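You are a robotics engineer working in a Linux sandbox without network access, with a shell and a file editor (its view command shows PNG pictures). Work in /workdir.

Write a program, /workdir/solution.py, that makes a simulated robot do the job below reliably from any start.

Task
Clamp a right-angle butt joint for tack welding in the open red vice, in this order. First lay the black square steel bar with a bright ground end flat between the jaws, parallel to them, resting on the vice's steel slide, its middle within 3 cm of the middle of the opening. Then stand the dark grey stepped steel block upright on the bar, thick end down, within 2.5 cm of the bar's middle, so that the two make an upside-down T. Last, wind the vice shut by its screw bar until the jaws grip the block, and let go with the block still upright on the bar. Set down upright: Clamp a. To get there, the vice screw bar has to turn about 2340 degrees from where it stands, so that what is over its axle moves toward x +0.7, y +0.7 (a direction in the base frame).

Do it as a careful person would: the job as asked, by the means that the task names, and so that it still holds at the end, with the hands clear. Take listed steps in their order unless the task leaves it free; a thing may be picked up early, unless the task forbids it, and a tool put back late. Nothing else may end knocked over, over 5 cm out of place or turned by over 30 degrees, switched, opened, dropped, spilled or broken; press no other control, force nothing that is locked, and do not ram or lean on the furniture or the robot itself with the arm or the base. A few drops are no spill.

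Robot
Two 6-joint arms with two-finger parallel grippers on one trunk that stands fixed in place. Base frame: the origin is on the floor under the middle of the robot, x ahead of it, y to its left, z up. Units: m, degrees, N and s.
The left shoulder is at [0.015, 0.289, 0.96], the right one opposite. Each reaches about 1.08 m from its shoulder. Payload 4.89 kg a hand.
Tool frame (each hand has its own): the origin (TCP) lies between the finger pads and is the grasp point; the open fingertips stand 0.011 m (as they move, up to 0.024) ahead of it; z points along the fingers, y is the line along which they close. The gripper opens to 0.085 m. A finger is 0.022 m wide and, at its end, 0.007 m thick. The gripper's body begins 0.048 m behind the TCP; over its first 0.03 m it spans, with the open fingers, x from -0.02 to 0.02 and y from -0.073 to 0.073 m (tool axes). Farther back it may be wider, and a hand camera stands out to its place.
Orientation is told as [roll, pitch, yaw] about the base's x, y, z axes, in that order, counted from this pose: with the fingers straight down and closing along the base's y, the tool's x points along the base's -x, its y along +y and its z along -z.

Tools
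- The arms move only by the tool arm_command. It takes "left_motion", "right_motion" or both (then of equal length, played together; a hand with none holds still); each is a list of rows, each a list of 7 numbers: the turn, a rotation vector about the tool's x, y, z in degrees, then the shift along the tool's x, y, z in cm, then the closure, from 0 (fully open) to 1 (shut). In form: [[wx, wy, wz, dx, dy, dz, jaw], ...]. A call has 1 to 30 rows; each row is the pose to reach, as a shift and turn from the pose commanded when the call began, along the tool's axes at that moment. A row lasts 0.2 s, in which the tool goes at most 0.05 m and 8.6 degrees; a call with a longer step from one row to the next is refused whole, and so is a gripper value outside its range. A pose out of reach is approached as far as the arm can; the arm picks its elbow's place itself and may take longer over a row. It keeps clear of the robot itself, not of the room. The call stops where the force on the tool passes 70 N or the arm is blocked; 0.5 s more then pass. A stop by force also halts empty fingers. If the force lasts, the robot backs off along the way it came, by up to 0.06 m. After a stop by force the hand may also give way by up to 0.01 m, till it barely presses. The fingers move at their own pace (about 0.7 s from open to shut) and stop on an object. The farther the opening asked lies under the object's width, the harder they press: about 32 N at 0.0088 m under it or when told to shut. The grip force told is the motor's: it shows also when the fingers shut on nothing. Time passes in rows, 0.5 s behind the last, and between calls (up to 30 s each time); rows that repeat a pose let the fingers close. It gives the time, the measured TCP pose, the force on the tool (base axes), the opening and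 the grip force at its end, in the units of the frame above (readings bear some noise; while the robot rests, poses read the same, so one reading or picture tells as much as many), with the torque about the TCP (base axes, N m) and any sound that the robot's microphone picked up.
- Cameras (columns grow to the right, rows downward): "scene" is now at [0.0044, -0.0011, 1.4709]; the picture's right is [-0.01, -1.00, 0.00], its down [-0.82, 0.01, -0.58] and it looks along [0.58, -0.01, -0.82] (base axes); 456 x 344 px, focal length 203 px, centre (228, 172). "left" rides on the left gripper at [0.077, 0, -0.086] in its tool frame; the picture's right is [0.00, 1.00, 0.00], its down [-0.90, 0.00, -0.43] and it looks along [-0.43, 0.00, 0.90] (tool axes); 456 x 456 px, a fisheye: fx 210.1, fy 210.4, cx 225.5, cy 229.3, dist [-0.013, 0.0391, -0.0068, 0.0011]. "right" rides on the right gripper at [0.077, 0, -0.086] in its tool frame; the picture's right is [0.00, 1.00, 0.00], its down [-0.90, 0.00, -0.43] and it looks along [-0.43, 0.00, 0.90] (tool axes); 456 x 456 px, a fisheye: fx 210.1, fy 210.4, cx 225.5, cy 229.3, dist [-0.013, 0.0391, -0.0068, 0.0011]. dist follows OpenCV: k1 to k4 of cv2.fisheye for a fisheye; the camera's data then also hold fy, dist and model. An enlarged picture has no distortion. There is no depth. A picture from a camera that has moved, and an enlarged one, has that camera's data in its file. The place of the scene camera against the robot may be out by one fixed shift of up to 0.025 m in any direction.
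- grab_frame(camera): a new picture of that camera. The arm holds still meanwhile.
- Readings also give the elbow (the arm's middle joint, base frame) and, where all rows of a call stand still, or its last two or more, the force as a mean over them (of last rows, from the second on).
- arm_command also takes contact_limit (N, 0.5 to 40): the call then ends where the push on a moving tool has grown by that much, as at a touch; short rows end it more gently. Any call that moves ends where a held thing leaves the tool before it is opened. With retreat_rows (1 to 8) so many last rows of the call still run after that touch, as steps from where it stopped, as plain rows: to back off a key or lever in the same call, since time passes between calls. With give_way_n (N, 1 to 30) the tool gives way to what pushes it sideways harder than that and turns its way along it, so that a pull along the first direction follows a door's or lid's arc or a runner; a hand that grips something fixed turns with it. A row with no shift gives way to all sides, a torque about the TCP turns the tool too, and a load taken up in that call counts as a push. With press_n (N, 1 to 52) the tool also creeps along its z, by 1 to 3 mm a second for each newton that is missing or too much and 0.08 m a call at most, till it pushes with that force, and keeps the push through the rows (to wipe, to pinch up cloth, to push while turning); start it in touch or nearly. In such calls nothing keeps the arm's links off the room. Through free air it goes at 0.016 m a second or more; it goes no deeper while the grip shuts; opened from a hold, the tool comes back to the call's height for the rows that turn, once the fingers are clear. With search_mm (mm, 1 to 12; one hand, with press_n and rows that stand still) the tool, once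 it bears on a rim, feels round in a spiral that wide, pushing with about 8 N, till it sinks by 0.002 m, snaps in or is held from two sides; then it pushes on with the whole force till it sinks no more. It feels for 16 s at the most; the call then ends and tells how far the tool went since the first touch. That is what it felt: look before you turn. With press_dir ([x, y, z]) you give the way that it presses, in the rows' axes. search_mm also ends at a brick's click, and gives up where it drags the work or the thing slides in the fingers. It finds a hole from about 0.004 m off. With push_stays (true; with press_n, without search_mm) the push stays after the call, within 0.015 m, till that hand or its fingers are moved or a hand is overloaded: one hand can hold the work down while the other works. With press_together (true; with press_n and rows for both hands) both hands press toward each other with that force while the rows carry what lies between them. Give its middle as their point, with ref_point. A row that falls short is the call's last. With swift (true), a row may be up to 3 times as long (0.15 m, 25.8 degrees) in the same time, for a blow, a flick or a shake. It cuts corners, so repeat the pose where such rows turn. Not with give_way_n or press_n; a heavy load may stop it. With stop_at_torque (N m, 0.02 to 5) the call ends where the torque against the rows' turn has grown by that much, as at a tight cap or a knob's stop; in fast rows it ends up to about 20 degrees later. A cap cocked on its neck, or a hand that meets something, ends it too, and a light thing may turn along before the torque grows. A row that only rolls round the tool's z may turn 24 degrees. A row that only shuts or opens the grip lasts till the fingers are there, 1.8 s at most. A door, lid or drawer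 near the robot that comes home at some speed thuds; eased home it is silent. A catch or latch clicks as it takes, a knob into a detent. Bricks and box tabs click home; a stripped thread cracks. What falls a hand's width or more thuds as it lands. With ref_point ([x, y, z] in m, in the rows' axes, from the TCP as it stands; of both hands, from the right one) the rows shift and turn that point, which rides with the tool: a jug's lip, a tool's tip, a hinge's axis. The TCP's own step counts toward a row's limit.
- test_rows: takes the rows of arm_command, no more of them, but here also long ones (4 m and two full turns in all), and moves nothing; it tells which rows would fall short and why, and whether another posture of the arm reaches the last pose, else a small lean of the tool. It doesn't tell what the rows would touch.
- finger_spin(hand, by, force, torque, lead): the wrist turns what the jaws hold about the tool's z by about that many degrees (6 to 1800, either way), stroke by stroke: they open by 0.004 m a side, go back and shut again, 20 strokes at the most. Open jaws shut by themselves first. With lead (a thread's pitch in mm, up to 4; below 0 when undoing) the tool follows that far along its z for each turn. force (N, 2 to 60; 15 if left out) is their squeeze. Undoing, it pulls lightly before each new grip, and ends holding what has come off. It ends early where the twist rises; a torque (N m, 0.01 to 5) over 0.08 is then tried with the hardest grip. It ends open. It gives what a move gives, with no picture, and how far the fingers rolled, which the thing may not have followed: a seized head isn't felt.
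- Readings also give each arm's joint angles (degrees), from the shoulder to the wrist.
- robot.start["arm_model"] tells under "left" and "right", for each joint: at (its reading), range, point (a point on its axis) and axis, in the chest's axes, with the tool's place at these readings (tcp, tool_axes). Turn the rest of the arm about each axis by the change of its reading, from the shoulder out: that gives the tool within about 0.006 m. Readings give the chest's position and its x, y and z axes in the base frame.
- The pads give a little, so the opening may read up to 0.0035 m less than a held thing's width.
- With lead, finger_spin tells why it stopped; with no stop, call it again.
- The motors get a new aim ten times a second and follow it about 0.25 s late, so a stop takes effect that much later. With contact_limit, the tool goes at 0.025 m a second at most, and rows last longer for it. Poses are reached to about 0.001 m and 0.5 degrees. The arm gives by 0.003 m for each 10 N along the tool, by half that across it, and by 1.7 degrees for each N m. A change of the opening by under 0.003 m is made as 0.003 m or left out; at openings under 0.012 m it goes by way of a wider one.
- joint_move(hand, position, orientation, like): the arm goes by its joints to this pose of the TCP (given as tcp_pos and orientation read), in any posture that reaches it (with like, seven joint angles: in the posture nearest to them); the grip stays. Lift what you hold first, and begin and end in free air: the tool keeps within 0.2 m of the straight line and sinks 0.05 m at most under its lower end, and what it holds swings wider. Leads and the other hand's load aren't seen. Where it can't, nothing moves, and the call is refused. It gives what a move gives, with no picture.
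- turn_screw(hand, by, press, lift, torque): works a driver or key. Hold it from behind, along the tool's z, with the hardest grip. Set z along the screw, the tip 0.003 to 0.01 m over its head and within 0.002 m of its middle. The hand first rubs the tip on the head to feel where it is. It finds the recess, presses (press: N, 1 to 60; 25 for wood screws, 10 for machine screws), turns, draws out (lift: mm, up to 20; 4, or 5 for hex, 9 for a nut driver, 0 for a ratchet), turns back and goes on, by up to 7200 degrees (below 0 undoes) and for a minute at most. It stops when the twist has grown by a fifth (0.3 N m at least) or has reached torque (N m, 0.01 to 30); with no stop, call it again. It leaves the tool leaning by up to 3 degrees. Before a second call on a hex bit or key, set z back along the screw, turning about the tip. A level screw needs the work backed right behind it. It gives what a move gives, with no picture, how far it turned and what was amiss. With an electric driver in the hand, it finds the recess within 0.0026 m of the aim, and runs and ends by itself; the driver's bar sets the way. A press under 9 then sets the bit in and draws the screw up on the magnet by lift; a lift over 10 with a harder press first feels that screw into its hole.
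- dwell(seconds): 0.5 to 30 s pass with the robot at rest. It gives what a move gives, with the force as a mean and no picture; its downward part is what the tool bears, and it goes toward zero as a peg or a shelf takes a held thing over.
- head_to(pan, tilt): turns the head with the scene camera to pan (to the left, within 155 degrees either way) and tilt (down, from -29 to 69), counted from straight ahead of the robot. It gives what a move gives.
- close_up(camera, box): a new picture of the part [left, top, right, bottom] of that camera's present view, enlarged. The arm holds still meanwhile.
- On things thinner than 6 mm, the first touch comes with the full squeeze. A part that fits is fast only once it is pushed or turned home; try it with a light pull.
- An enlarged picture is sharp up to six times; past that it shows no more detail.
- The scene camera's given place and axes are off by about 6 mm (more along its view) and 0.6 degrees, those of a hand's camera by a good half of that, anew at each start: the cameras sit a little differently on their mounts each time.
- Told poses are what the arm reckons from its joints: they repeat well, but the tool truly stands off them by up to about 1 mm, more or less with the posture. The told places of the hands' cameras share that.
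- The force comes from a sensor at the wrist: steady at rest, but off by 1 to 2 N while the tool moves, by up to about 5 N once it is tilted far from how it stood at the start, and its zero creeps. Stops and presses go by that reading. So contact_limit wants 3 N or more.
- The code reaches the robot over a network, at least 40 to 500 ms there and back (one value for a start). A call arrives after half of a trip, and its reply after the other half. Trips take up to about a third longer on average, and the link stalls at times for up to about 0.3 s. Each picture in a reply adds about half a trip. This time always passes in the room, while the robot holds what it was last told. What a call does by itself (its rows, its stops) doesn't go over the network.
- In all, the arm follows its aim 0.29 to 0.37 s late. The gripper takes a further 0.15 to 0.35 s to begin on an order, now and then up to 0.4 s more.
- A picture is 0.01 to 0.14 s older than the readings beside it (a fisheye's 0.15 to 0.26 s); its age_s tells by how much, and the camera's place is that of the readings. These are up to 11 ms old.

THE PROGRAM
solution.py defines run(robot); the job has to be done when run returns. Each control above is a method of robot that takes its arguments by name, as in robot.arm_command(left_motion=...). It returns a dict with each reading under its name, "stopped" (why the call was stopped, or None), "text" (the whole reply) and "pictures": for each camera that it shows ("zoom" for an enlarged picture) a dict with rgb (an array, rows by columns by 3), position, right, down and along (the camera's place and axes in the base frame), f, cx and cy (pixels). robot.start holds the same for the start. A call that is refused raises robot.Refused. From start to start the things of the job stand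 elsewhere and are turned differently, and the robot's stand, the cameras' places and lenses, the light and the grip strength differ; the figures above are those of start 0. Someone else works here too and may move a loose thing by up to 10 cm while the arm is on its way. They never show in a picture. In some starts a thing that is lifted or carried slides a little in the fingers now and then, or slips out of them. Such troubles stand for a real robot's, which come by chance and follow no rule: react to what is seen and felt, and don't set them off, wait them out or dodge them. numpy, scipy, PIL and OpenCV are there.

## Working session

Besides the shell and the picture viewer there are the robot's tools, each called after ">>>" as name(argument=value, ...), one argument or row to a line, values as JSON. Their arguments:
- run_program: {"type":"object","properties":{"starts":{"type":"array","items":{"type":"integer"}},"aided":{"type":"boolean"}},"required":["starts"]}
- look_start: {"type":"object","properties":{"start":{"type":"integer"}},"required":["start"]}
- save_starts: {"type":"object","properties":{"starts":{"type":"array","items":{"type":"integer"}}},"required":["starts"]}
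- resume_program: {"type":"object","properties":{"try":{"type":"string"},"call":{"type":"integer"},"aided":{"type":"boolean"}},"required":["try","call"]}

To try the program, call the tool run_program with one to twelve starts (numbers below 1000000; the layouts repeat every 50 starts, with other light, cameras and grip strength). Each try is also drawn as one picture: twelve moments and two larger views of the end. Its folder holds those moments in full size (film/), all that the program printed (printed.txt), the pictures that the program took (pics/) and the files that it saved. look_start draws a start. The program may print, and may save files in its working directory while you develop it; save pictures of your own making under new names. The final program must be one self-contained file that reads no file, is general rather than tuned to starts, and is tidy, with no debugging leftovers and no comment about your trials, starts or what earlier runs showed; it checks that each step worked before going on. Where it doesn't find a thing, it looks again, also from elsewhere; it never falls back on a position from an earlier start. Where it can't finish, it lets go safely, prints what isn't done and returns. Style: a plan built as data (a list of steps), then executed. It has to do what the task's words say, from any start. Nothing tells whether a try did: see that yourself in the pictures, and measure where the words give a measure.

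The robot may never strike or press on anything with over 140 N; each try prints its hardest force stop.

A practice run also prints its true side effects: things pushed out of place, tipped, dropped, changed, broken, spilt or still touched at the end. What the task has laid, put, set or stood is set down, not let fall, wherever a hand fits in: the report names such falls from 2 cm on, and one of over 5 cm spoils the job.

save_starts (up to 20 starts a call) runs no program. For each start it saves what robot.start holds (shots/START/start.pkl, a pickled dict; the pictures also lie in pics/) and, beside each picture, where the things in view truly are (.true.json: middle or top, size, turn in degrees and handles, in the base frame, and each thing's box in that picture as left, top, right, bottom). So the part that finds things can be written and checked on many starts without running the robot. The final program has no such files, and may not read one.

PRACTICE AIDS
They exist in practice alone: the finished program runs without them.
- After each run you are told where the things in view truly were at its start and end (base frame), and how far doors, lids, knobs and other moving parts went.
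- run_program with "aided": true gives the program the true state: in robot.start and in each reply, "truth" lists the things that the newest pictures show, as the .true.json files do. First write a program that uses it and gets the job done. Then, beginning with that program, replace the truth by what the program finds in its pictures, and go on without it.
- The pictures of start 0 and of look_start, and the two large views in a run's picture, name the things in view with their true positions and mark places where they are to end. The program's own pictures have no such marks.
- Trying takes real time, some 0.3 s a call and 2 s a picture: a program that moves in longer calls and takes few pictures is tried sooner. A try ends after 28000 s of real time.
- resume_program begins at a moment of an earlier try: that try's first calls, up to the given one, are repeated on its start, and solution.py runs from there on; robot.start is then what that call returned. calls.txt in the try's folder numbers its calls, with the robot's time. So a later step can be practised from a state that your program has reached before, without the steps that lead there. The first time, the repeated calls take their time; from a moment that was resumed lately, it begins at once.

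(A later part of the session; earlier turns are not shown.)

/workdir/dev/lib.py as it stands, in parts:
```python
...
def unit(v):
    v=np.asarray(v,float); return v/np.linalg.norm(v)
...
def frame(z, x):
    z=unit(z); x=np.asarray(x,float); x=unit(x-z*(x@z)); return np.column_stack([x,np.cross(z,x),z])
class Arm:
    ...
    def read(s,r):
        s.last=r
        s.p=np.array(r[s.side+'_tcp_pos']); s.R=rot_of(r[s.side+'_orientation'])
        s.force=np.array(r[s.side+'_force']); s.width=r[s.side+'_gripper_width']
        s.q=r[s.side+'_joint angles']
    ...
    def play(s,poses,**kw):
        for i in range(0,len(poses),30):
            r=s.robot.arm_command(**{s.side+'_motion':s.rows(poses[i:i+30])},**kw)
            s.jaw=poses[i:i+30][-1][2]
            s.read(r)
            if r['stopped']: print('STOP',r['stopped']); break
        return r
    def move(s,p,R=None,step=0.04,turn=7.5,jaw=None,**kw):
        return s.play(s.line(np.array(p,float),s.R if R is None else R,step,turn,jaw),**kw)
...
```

View /workdir/runs/007_start10/film.png

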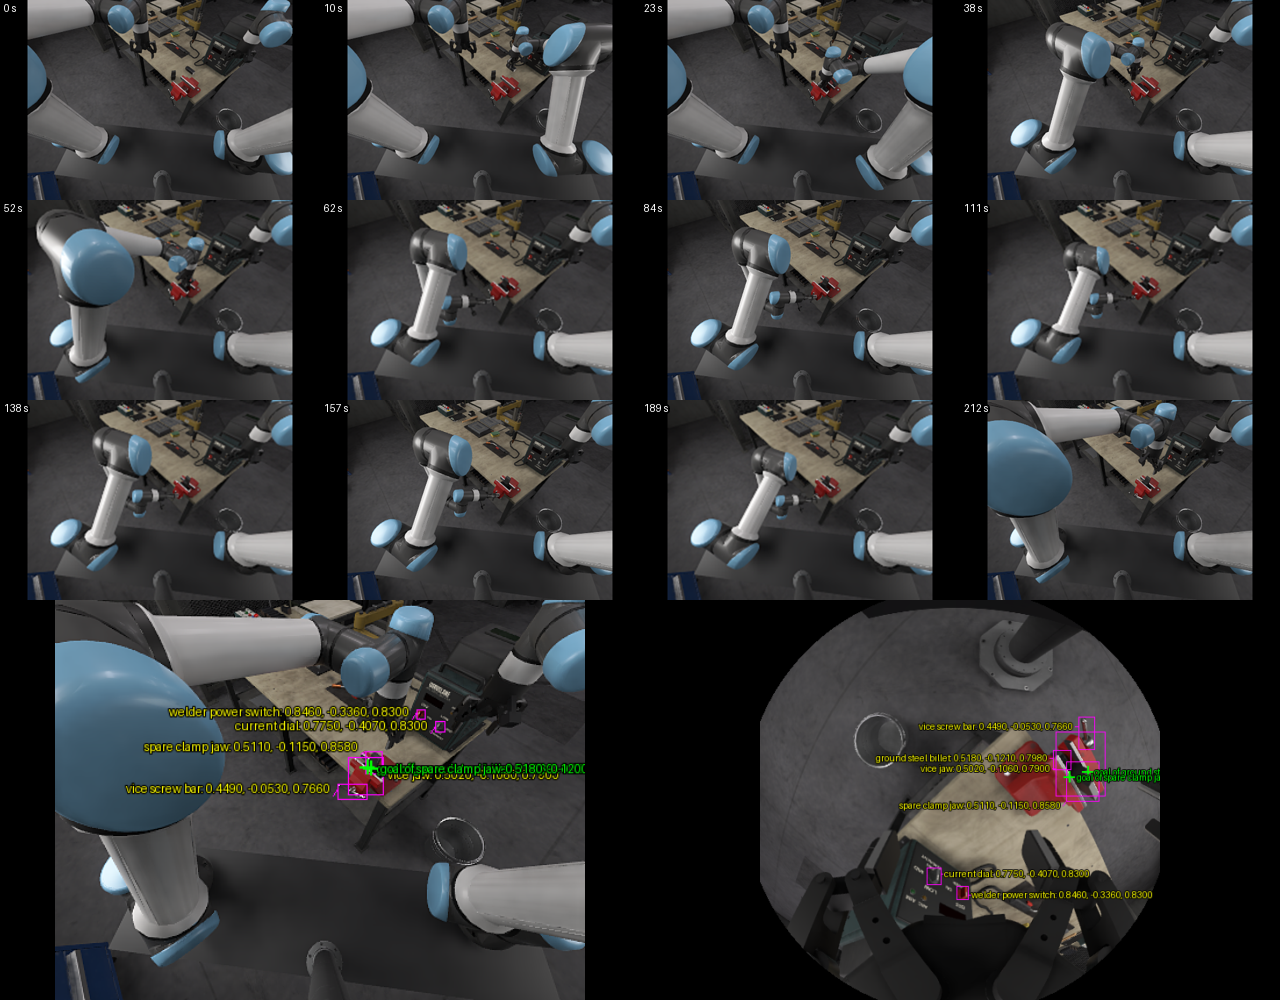

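View /workdir/dev/m1.png

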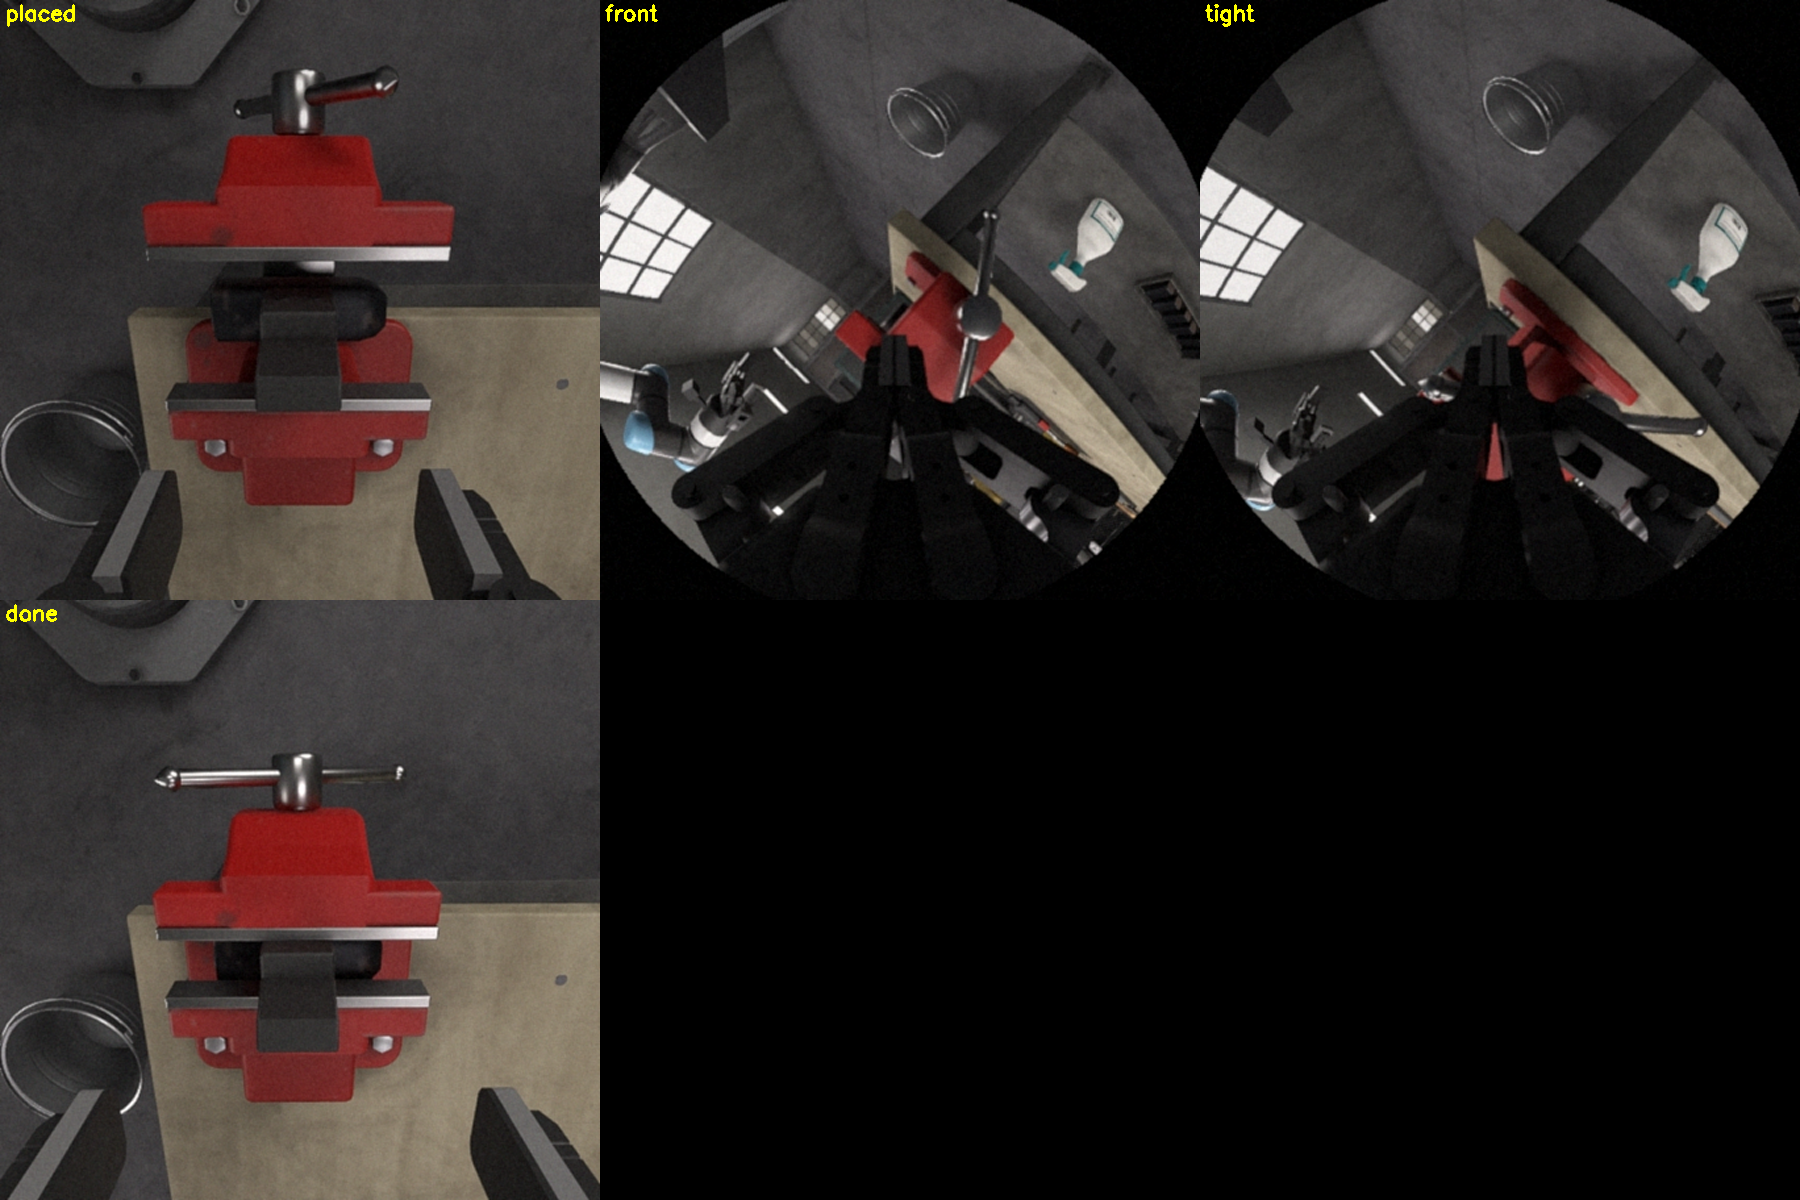

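```bash
cd /workdir; head -24 runs/007_start10/calls.txt; cat > dev/common.py <<'E'
a=unit([1,-1,0]); b=unit([1,1,0]); up=np.array([0,0,1.])
def J(w): return 1-w/0.085
def at(p,z): return np.array([p[0],p[1],z])
def state(robot,piv,tag,A=None):
    r=robot.grab_frame(camera='scene'); t={t['name']:t for t in r['truth']}
    s=tag
    for n in ('ground steel billet','spare clamp jaw'):
        if n in t: c=np.array(t[n]['centre']); s+=' | %s a %.1f b %.1f z %.1f yaw %s tilt %s'%(n[:6],(c-piv)@a*1000,(c-piv)@b*1000,c[2]*1000,t[n]['yaw'],t[n]['tilt'])
    if 'vice screw bar' in t: s+=' scr %s'%t['vice screw bar']['now']
    if A: s+=' F %s w %s a %.1f z %.4f g %s'%(A.force,A.width,(A.p-piv)@a*1000,A.p[2],A.last[A.side+'_finger_force'])
    print(s)
E
cat > dev/explore5.py <<'E'
def run(robot):
    A=Arm(robot,'right'); A.jaw=1
    piv=np.array([0.432,-0.036,0.766]); mid=piv+0.091*a
    S=lambda t: state(robot,piv,t,A)
    S('begin')
    for R,name in ((frame(-up,-b),'y along a'),(frame(-up,-a),'x along a')):
      A.move(at(mid,0.92),R)
      for N in (12,20,30):
        A.move(at(mid,0.87),R); A.move(at(mid,0.845),R,step=0.01)
        A.move(at(mid,0.83),R,step=0.001,contact_limit=4); S('touch')
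        r=A.play([(A.p,R,1)]*6,press_n=N); S('press %s %d'%(name,N))
        r=A.play([(A.p-a*0.001*i,R,1) for i in range(1,20)],press_n=N); S('dragged')
        r=A.play([(A.p+a*0.001*i,R,1) for i in range(1,20)],press_n=N); S('back')
        A.move(at(A.p,0.87),R,step=0.01); S('off')
E
cat dev/lib.py dev/common.py dev/explore5.py > solution.py
```

```text
1 2.5 s arm_command
2 4.0 s arm_command
3 5.7 s arm_command
4 5.9 s grab_frame
5 7.7 s arm_command
6 7.9 s grab_frame
7 9.6 s arm_command
8 9.8 s grab_frame
9 12.0 s arm_command
10 15.2 s arm_command
11 15.5 s grab_frame
12 18.0 s arm_command
13 18.2 s grab_frame
14 22.8 s arm_command
15 23.0 s grab_frame
16 25.0 s arm_command
17 25.2 s grab_frame
18 27.4 s arm_command
19 28.8 s arm_command
20 29.0 s grab_frame
21 31.5 s arm_command
22 33.7 s arm_command
23 36.2 s arm_command
24 38.2 s arm_command
```

>>> resume_program(
  try="007_start10",
  call=20,
  aided=true,
)

```text
start 10: the program ran to its end; ended at 153 s after 75 calls; force stops 0; side effects: none; picture: runs/008_start10/film.png
truly, at the start (base frame, m): ground steel billet middle [0.762, -0.178, 0.736], turned -45.0 degrees; vice jaw middle [0.473, -0.077, 0.79], slid to 0.07 (shut 0.0, open 0.08); spare clamp jaw middle [0.655, -0.027, 0.763], turned -165.0 degrees; vice screw bar middle [0.421, -0.025, 0.766], turned to 4200.0 degrees (shut 0.0, open 200.0); current dial middle [0.775, -0.407, 0.83], turned to 0.0 degrees (shut 0.0, open 180.0); welder power switch middle [0.846, -0.336, 0.83], turned to 0.0 degrees (shut 0.0, open 90.0); hand welding shield middle [0.955, -0.53, 1.039], turned -135.0 degrees
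truly, at the end (base frame, m): ground steel billet middle [0.497, -0.088, 0.798], turned -46.0 degrees; vice jaw middle [0.473, -0.077, 0.79], slid to 0.07 (shut 0.0, open 0.08); spare clamp jaw middle [0.655, -0.027, 0.763], turned -165.0 degrees; vice screw bar middle [0.421, -0.025, 0.766], turned to 4200.0 degrees (shut 0.0, open 200.0); current dial middle [0.775, -0.407, 0.83], turned to 0.0 degrees (shut 0.0, open 180.0); welder power switch middle [0.846, -0.336, 0.83], turned to 0.0 degrees (shut 0.0, open 90.0)
truly, parts that move: vice jaw slides from 0 (shut) to 80 (open) mm: 70 at the start, 70 to 70 on the way, 70 at the end; vice screw bar turns from 0 (shut) to 200 (open) degrees: 4200 at the start, 4200 to 4200 on the way, 4200 at the end; current dial turns from 0 (shut) to 180 (open) degrees: 0 at the start, 0 to 0 on the way, 0 at the end; welder power switch turns from 0 (shut) to 90 (open) degrees: 0 at the start, 0 to 0 on the way, 0 at the end; welding tool arm slides from 0 (shut) to 68 (open) mm: -0 at the start, -0 to -0 on the way, -0 at the end; torch trigger slides from 0 (shut) to 6 (open) mm: -0 at the start, -0 to -0 on the way, -0 at the end; welding arm outer link turns from 0 (shut) to -200 (open) degrees: 0 at the start, 0 to 0 on the way, 0 at the end
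 0.0 a 91.1 z 0.8385 g 25.5
dragged | ground a 70.0 b 6.4 z 798.0 yaw -46.0 tilt 0 | spare  a 151.3 b 164.0 z 763.0 yaw -165.0 tilt 0 scr 4200.0 F [ 1.9 -2.2 11.8] w 0.0 a 73.9 z 0.8385 g 26.1
back | ground a 86.3 b 5.7 z 798.0 yaw -46.0 tilt 0 | spare  a 151.3 b 164.0 z 763.0 yaw -165.0 tilt 0 scr 4200.0 F [-3.8  5.3 11.9] w 0.0 a 89.7 z 0.8386 g 25.7
off | ground a 86.3 b 5.7 z 798.0 yaw -46.0 tilt 0 | spare  a 151.3 b 164.0 z 763.0 yaw -165.0 tilt 0 scr 4200.0 F [-0.2  0.2  0. ] w 0.0 a 91.3 z 0.8651 g 28.5
STOP stopped in row 10 (right hand): the force on the tool changed by as much as was asked; the commanded pose now lies on the row's line, as far along as the tool got
touch | ground a 86.3 b 5.7 z 798.0 yaw -46.0 tilt 0 | spare  a 151.3 b 164.0 z 763.0 yaw -165.0 tilt 0 scr 4200.0 F [0.2 0.2 0.3] w 0.0 a 91.2 z 0.8387 g 28.8
press x along a 20 | ground a 86.3 b 5.7 z 798.0 yaw -46.0 tilt 0 | spare  a 151.3 b 164.0 z 763.0 yaw -165.0 tilt 0 scr 4200.0 F [-3.9 -1.5 19.8] w 0.0 a 91.1 z 0.8386 g 25.7
dragged | ground a 70.0 b 7.8 z 798.0 yaw -46.0 tilt 0 | spare  a 151.3 b 164.0 z 763.0 yaw -165.0 tilt 0 scr 4200.0 F [ 5.6 -5.3 17.8] w 0.0 a 74.9 z 0.8386 g 26.0
back | ground a 84.9 b 7.1 z 798.0 yaw -46.0 tilt 0 | spare  a 151.3 b 164.0 z 763.0 yaw -165.0 tilt 0 scr 4200.0 F [-2.5  4.4 19.1] w 0.0 a 90.1 z 0.8387 g 25.8
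off | ground a 84.1 b 6.4 z 798.0 yaw -46.0 tilt 0 | spare  a 151.3 b 164.0 z 763.0 yaw -165.0 tilt 0 scr 4200.0 F [ 0.   0.6 -0.1] w 0.0 a 91.3 z 0.8618 g 28.6
STOP stopped in row 10 (right hand): the force on the tool changed by as much as was asked; the commanded pose now lies on the row's line, as far along as the tool got
touch | ground a 84.1 b 6.4 z 798.0 yaw -46.0 tilt 0 | spare  a 151.3 b 164.0 z 763.0 yaw -165.0 tilt 0 scr 4200.0 F [0.3 0.8 0. ] w 0.0 a 91.1 z 0.8387 g 26.0
press x along a 30 | ground a 84.1 b 6.4 z 798.0 yaw -46.0 tilt 0 | spare  a 151.3 b 164.0 z 763.0 yaw -165.0 tilt 0 scr 4200.0 F [-6.9 -3.5 29.4] w 0.0 a 91.1 z 0.8385 g 26.0
dragged | ground a 70.7 b 9.9 z 798.0 yaw -46.0 tilt 0 | spare  a 151.3 b 164.0 z 763.0 yaw -165.0 tilt 0 scr 4200.0 F [ 6.1 -7.5 29.4] w 0.0 a 76.4 z 0.8387 g 25.8
back | ground a 81.3 b 9.2 z 799.0 yaw -46.0 tilt 1 | spare  a 151.3 b 164.0 z 763.0 yaw -165.0 tilt 0 scr 4200.0 F [-8.4  5.6 30.2] w 0.0 a 88.9 z 0.8386 g 26.2
off | ground a 82.7 b 9.2 z 798.0 yaw -46.0 tilt 0 | spare  a 151.3 b 164.0 z 763.0 yaw -165.0 tilt 0 scr 4200.0 F [ 0.  -0.1  0. ] w 0.0 a 91.0 z 0.8578 g 29.1
```

```bash
cd /workdir; grep -v STOP runs/008_start10/printed.txt | sed -E 's/\| spare.*scr 4200.0//' | cut -c1-200 | head -24
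```

```text
begin | ground a 91.2 b 0.7 z 798.0 yaw -45.0 tilt 0  F [ 0.2  0.2 -0.4] w 0.0387 a 90.8 z 0.9801 g 0.0
touch | ground a 91.2 b 0.7 z 798.0 yaw -45.0 tilt 0  F [0.3 0.8 0.6] w 0.0 a 90.9 z 0.8386 g 25.6
press y along a 12 | ground a 91.2 b 0.7 z 798.0 yaw -45.0 tilt 0  F [-5.7 -1.4 13. ] w 0.0 a 90.9 z 0.8386 g 25.6
dragged | ground a 77.1 b 2.1 z 799.0 yaw -46.0 tilt 1  F [ 4.6 -3.2 12.7] w 0.0 a 75.4 z 0.8387 g 26.0
back | ground a 90.5 b 1.4 z 798.0 yaw -46.0 tilt 0  F [-4.   5.2 11.7] w 0.0 a 89.4 z 0.8386 g 25.7
off | ground a 90.5 b 1.4 z 798.0 yaw -46.0 tilt 0  F [ 0.8  0.2 -0.1] w 0.0 a 91.6 z 0.8654 g 28.5
touch | ground a 90.5 b 1.4 z 798.0 yaw -46.0 tilt 0  F [0.2 0.2 0.8] w 0.0 a 90.7 z 0.8387 g 25.4
press y along a 20 | ground a 90.5 b 1.4 z 798.0 yaw -46.0 tilt 0  F [-4.4 -2.4 20.4] w 0.0 a 90.7 z 0.8386 g 25.9
dragged | ground a 75.7 b 3.5 z 798.0 yaw -46.0 tilt 0  F [ 3.4 -3.9 18.4] w 0.0 a 75.1 z 0.8386 g 26.2
back | ground a 88.4 b 3.5 z 798.0 yaw -46.0 tilt 0  F [-4.4  6.2 21.3] w 0.0 a 89.3 z 0.8386 g 26.2
off | ground a 88.4 b 3.5 z 798.0 yaw -46.0 tilt 0  F [0.3 0.5 0. ] w 0.0 a 90.8 z 0.8616 g 28.9
touch | ground a 88.4 b 3.5 z 798.0 yaw -46.0 tilt 0  F [0.  0.  0.6] w 0.0 a 91.0 z 0.8387 g 27.4
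press y along a 30 | ground a 88.4 b 3.5 z 798.0 yaw -46.0 tilt 0  F [-3.8  0.4 31. ] w 0.0 a 91.1 z 0.8385 g 26.0
dragged | ground a 75.7 b 4.9 z 798.0 yaw -46.0 tilt 0  F [ 8.  -9.7 32. ] w 0.0 a 77.6 z 0.8385 g 26.0
back | ground a 85.6 b 4.9 z 799.0 yaw -46.0 tilt 3  F [-7.7  7.7 31.8] w 0.0 a 89.2 z 0.8388 g 26.1
off | ground a 87.7 b 4.2 z 798.0 yaw -46.0 tilt 0  F [ 0.   0.3 -0.1] w 0.0 a 91.2 z 0.8571 g 28.6
touch | ground a 87.7 b 4.2 z 798.0 yaw -46.0 tilt 0  F [0.4 0.2 0.1] w 0.0 a 91.4 z 0.8386 g 28.5
press x along a 12 | ground a 87.7 b 4.2 z 798.0 yaw -46.0 tilt 0  F [-2.3 -1.2 12.5] w 0.0 a 91.1 z 0.8385 g 25.5
dragged | ground a 70.0 b 6.4 z 798.0 yaw -46.0 tilt 0  F [ 1.9 -2.2 11.8] w 0.0 a 73.9 z 0.8385 g 26.1
back | ground a 86.3 b 5.7 z 798.0 yaw -46.0 tilt 0  F [-3.8  5.3 11.9] w 0.0 a 89.7 z 0.8386 g 25.7
off | ground a 86.3 b 5.7 z 798.0 yaw -46.0 tilt 0  F [-0.2  0.2  0. ] w 0.0 a 91.3 z 0.8651 g 28.5
touch | ground a 86.3 b 5.7 z 798.0 yaw -46.0 tilt 0  F [0.2 0.2 0.3] w 0.0 a 91.2 z 0.8387 g 28.8
press x along a 20 | ground a 86.3 b 5.7 z 798.0 yaw -46.0 tilt 0  F [-3.9 -1.5 19.8] w 0.0 a 91.1 z 0.8386 g 25.7
dragged | ground a 70.0 b 7.8 z 798.0 yaw -46.0 tilt 0  F [ 5.6 -5.3 17.8] w 0.0 a 74.9 z 0.8386 g 26.0
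```

```bash
cd /workdir; cat > dev/gather.py <<'E'
def run(robot):
    T={t['name']:t for t in robot.start['truth']}
    L=Arm(robot,'left'); Rr=Arm(robot,'right')
    piv=np.array(T['vice screw bar']['pivot']); mid=piv+0.092*a; top=at(mid,0.8445)
    pics={}; data={'pics':pics,'truth0':T}
    def snap(A,name,box):
        A.read(robot.dwell(seconds=0.5))
        r=robot.close_up(camera=A.side,box=box); p=r['pictures']['zoom']
        p.update(tcp=A.p,R=A.R,side=A.side,width=A.width,truth={t['name']:t for t in r['truth']}); pics[name]=p
        return p['truth']
    def park(A):
        s=1 if A.side=='left' else -1
        A.move([0.42,0.48*s,1.12],frame(-up,[-1,0,0]),jaw=0)
    def rep(tag,A,n):
        t={t['name']:t for t in A.last['truth']}.get(n)
        print(tag,'t',A.last['time_s'],'F',A.force,'T',A.last[A.side+'_wrist_torque'],'w',A.width,'g',A.last[A.side+'_finger_force'], 'rel',t and (np.round((np.array(t['centre'])-A.p)@A.R*1000),t['yaw'],t['tilt']))
    park(Rr); park(L)
    r=robot.head_to(pan=0,tilt=48); pics['scene']=robot.grab_frame(camera='scene')['pictures']['scene']
    L.move(top+[-0.02,0,0.27]); snap(L,'coarse',[100,70,350,320])
    for A,hs in ((L,(-b,a,b)),(Rr,(a,b,-a))):
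        for i,h in enumerate(hs):
            A.move(top+0.13*up+0.03*h,frame(-up,-h)); snap(A,f'cal_{A.side}{i}',[125,90,325,290])
        if A is L:
            for i,bb in enumerate((0.05,0.33)):
                z=unit(-up+0.36*a)
                A.move(top+0.23*up+0.10*a+bb*b,frame(z,-a)); print('survey',A.p-(top+0.23*up+0.10*a+bb*b),A.q); snap(A,f'survey{i}',[50,40,400,290])
        park(A)
    A=Rr; R=frame(-up,-b); n='ground steel billet'
    bar=np.array(T[n]['centre'])
    for i in range(4):
        A.move(at(bar,0.95),R,jaw=0); A.move(at(bar,0.87),R)
        t=snap(A,f'bar{i}',[135,110,315,290])
        if n not in t: print('bar unseen'); return pickle.dump(data,open('data.pkl','wb'))
        new=np.array(t[n]['centre'])
        if np.linalg.norm(new-bar)<0.003: break
        print('MOVED',bar,t[n]); bar=new; y=np.radians(t[n]['yaw']+90); R=frame(-up,-np.array([np.cos(y),np.sin(y),0]))
    A.move(at(bar,0.80),R,jaw=J(0.055)); A.move(at(bar,0.753-0.012+0.0233),R,step=0.01)
    A.move(A.p,R,jaw=1); rep('grip',A,n)
    A.move(at(bar,0.80),R,step=0.01); rep('lift',A,n); snap(A,'barheld',[125,150,325,350])
    A.move(at(bar,0.915),R,step=0.02); rep('high',A,n); R=frame(-up,-b); A.move(at(mid,0.915),R,step=0.025); rep('over',A,n)
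    A.move(at(mid,0.842),R,step=0.01); rep('low',A,n)
    A.move(at(mid,0.825),R,step=0.001,contact_limit=5); rep('down',A,n)
    A.move(A.p,R,jaw=J(0.039)); rep('open',A,n)
    A.move(at(mid,0.88),R,step=0.01); A.move(at(mid,0.95),R,jaw=0); snap(A,'laid0',[135,110,315,290])
    R=frame(-up,-a); A.move(at(mid,0.95),R); snap(A,'laid1',[135,110,315,290])
    A.move(at(mid,0.87),R,jaw=1); A.move(at(mid,0.845),R,step=0.01); A.move(at(mid,0.83),R,step=0.001,contact_limit=4)
    A.play([(A.p,R,1)]*5+[(A.p-a*0.001*i,R,1) for i in range(1,22)],press_n=12)
    A.move(at(A.p,0.87),R,step=0.01); A.move(at(mid,0.95),R,jaw=0); snap(A,'drawn1',[135,110,315,290])
    A.move(at(mid,0.95),frame(-up,-b)); snap(A,'drawn0',[135,110,315,290]); rep('drawn',A,n)
    park(A)
    A=L; n='spare clamp jaw'; t=T
    for i in range(4):
        k=np.array(t[n]['centre']); y=np.radians(t[n]['yaw']); x=np.array([np.cos(y),np.sin(y),0]); x*=np.sign(x@a); R=frame(-up,-x)
        A.move(at(k,0.98),R,jaw=0); A.move(at(k,0.88),R)
        t=snap(A,f'block{i}',[135,110,315,290])
        if n not in t: print('block unseen'); return pickle.dump(data,open('data.pkl','wb'))
        if np.linalg.norm(np.array(t[n]['centre'])-k)<0.003: break
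        print('MOVED',k,t[n])
    A.move(at(k,0.85),R,jaw=J(0.06)); A.move(at(k,0.72+0.058),R,step=0.02); A.move(A.p,R,jaw=1); rep('grip',A,n)
    A.move(at(k,0.80),R,step=0.01); rep('lift',A,n); snap(A,'blockheld',[125,150,325,350])
    goal=piv+0.077*a
    A.move(at(k,0.93),R,step=0.02); rep('high',A,n); R=frame(-up,-a); A.move(at(goal,0.93),R,step=0.025,turn=5); rep('over',A,n)
    A.move(at(goal,0.886),R,step=0.01); A.move(at(goal,0.866),R,step=0.001,contact_limit=5); rep('down',A,n)
    A.move(A.p,R,jaw=J(0.06)); rep('open',A,n)
    A.move(at(goal,0.99),R,step=0.02); A.move(at(goal-0.03*a,0.99),R,jaw=0); snap(A,'stood1',[135,120,315,300])
    A.move(at(goal,0.99),frame(-up,-b)); snap(A,'stood0',[135,120,315,300])
    pickle.dump(data,open('data.pkl','wb'))
E
cat dev/lib.py dev/common.py dev/gather.py > solution.py
```

```text
(no output)
```

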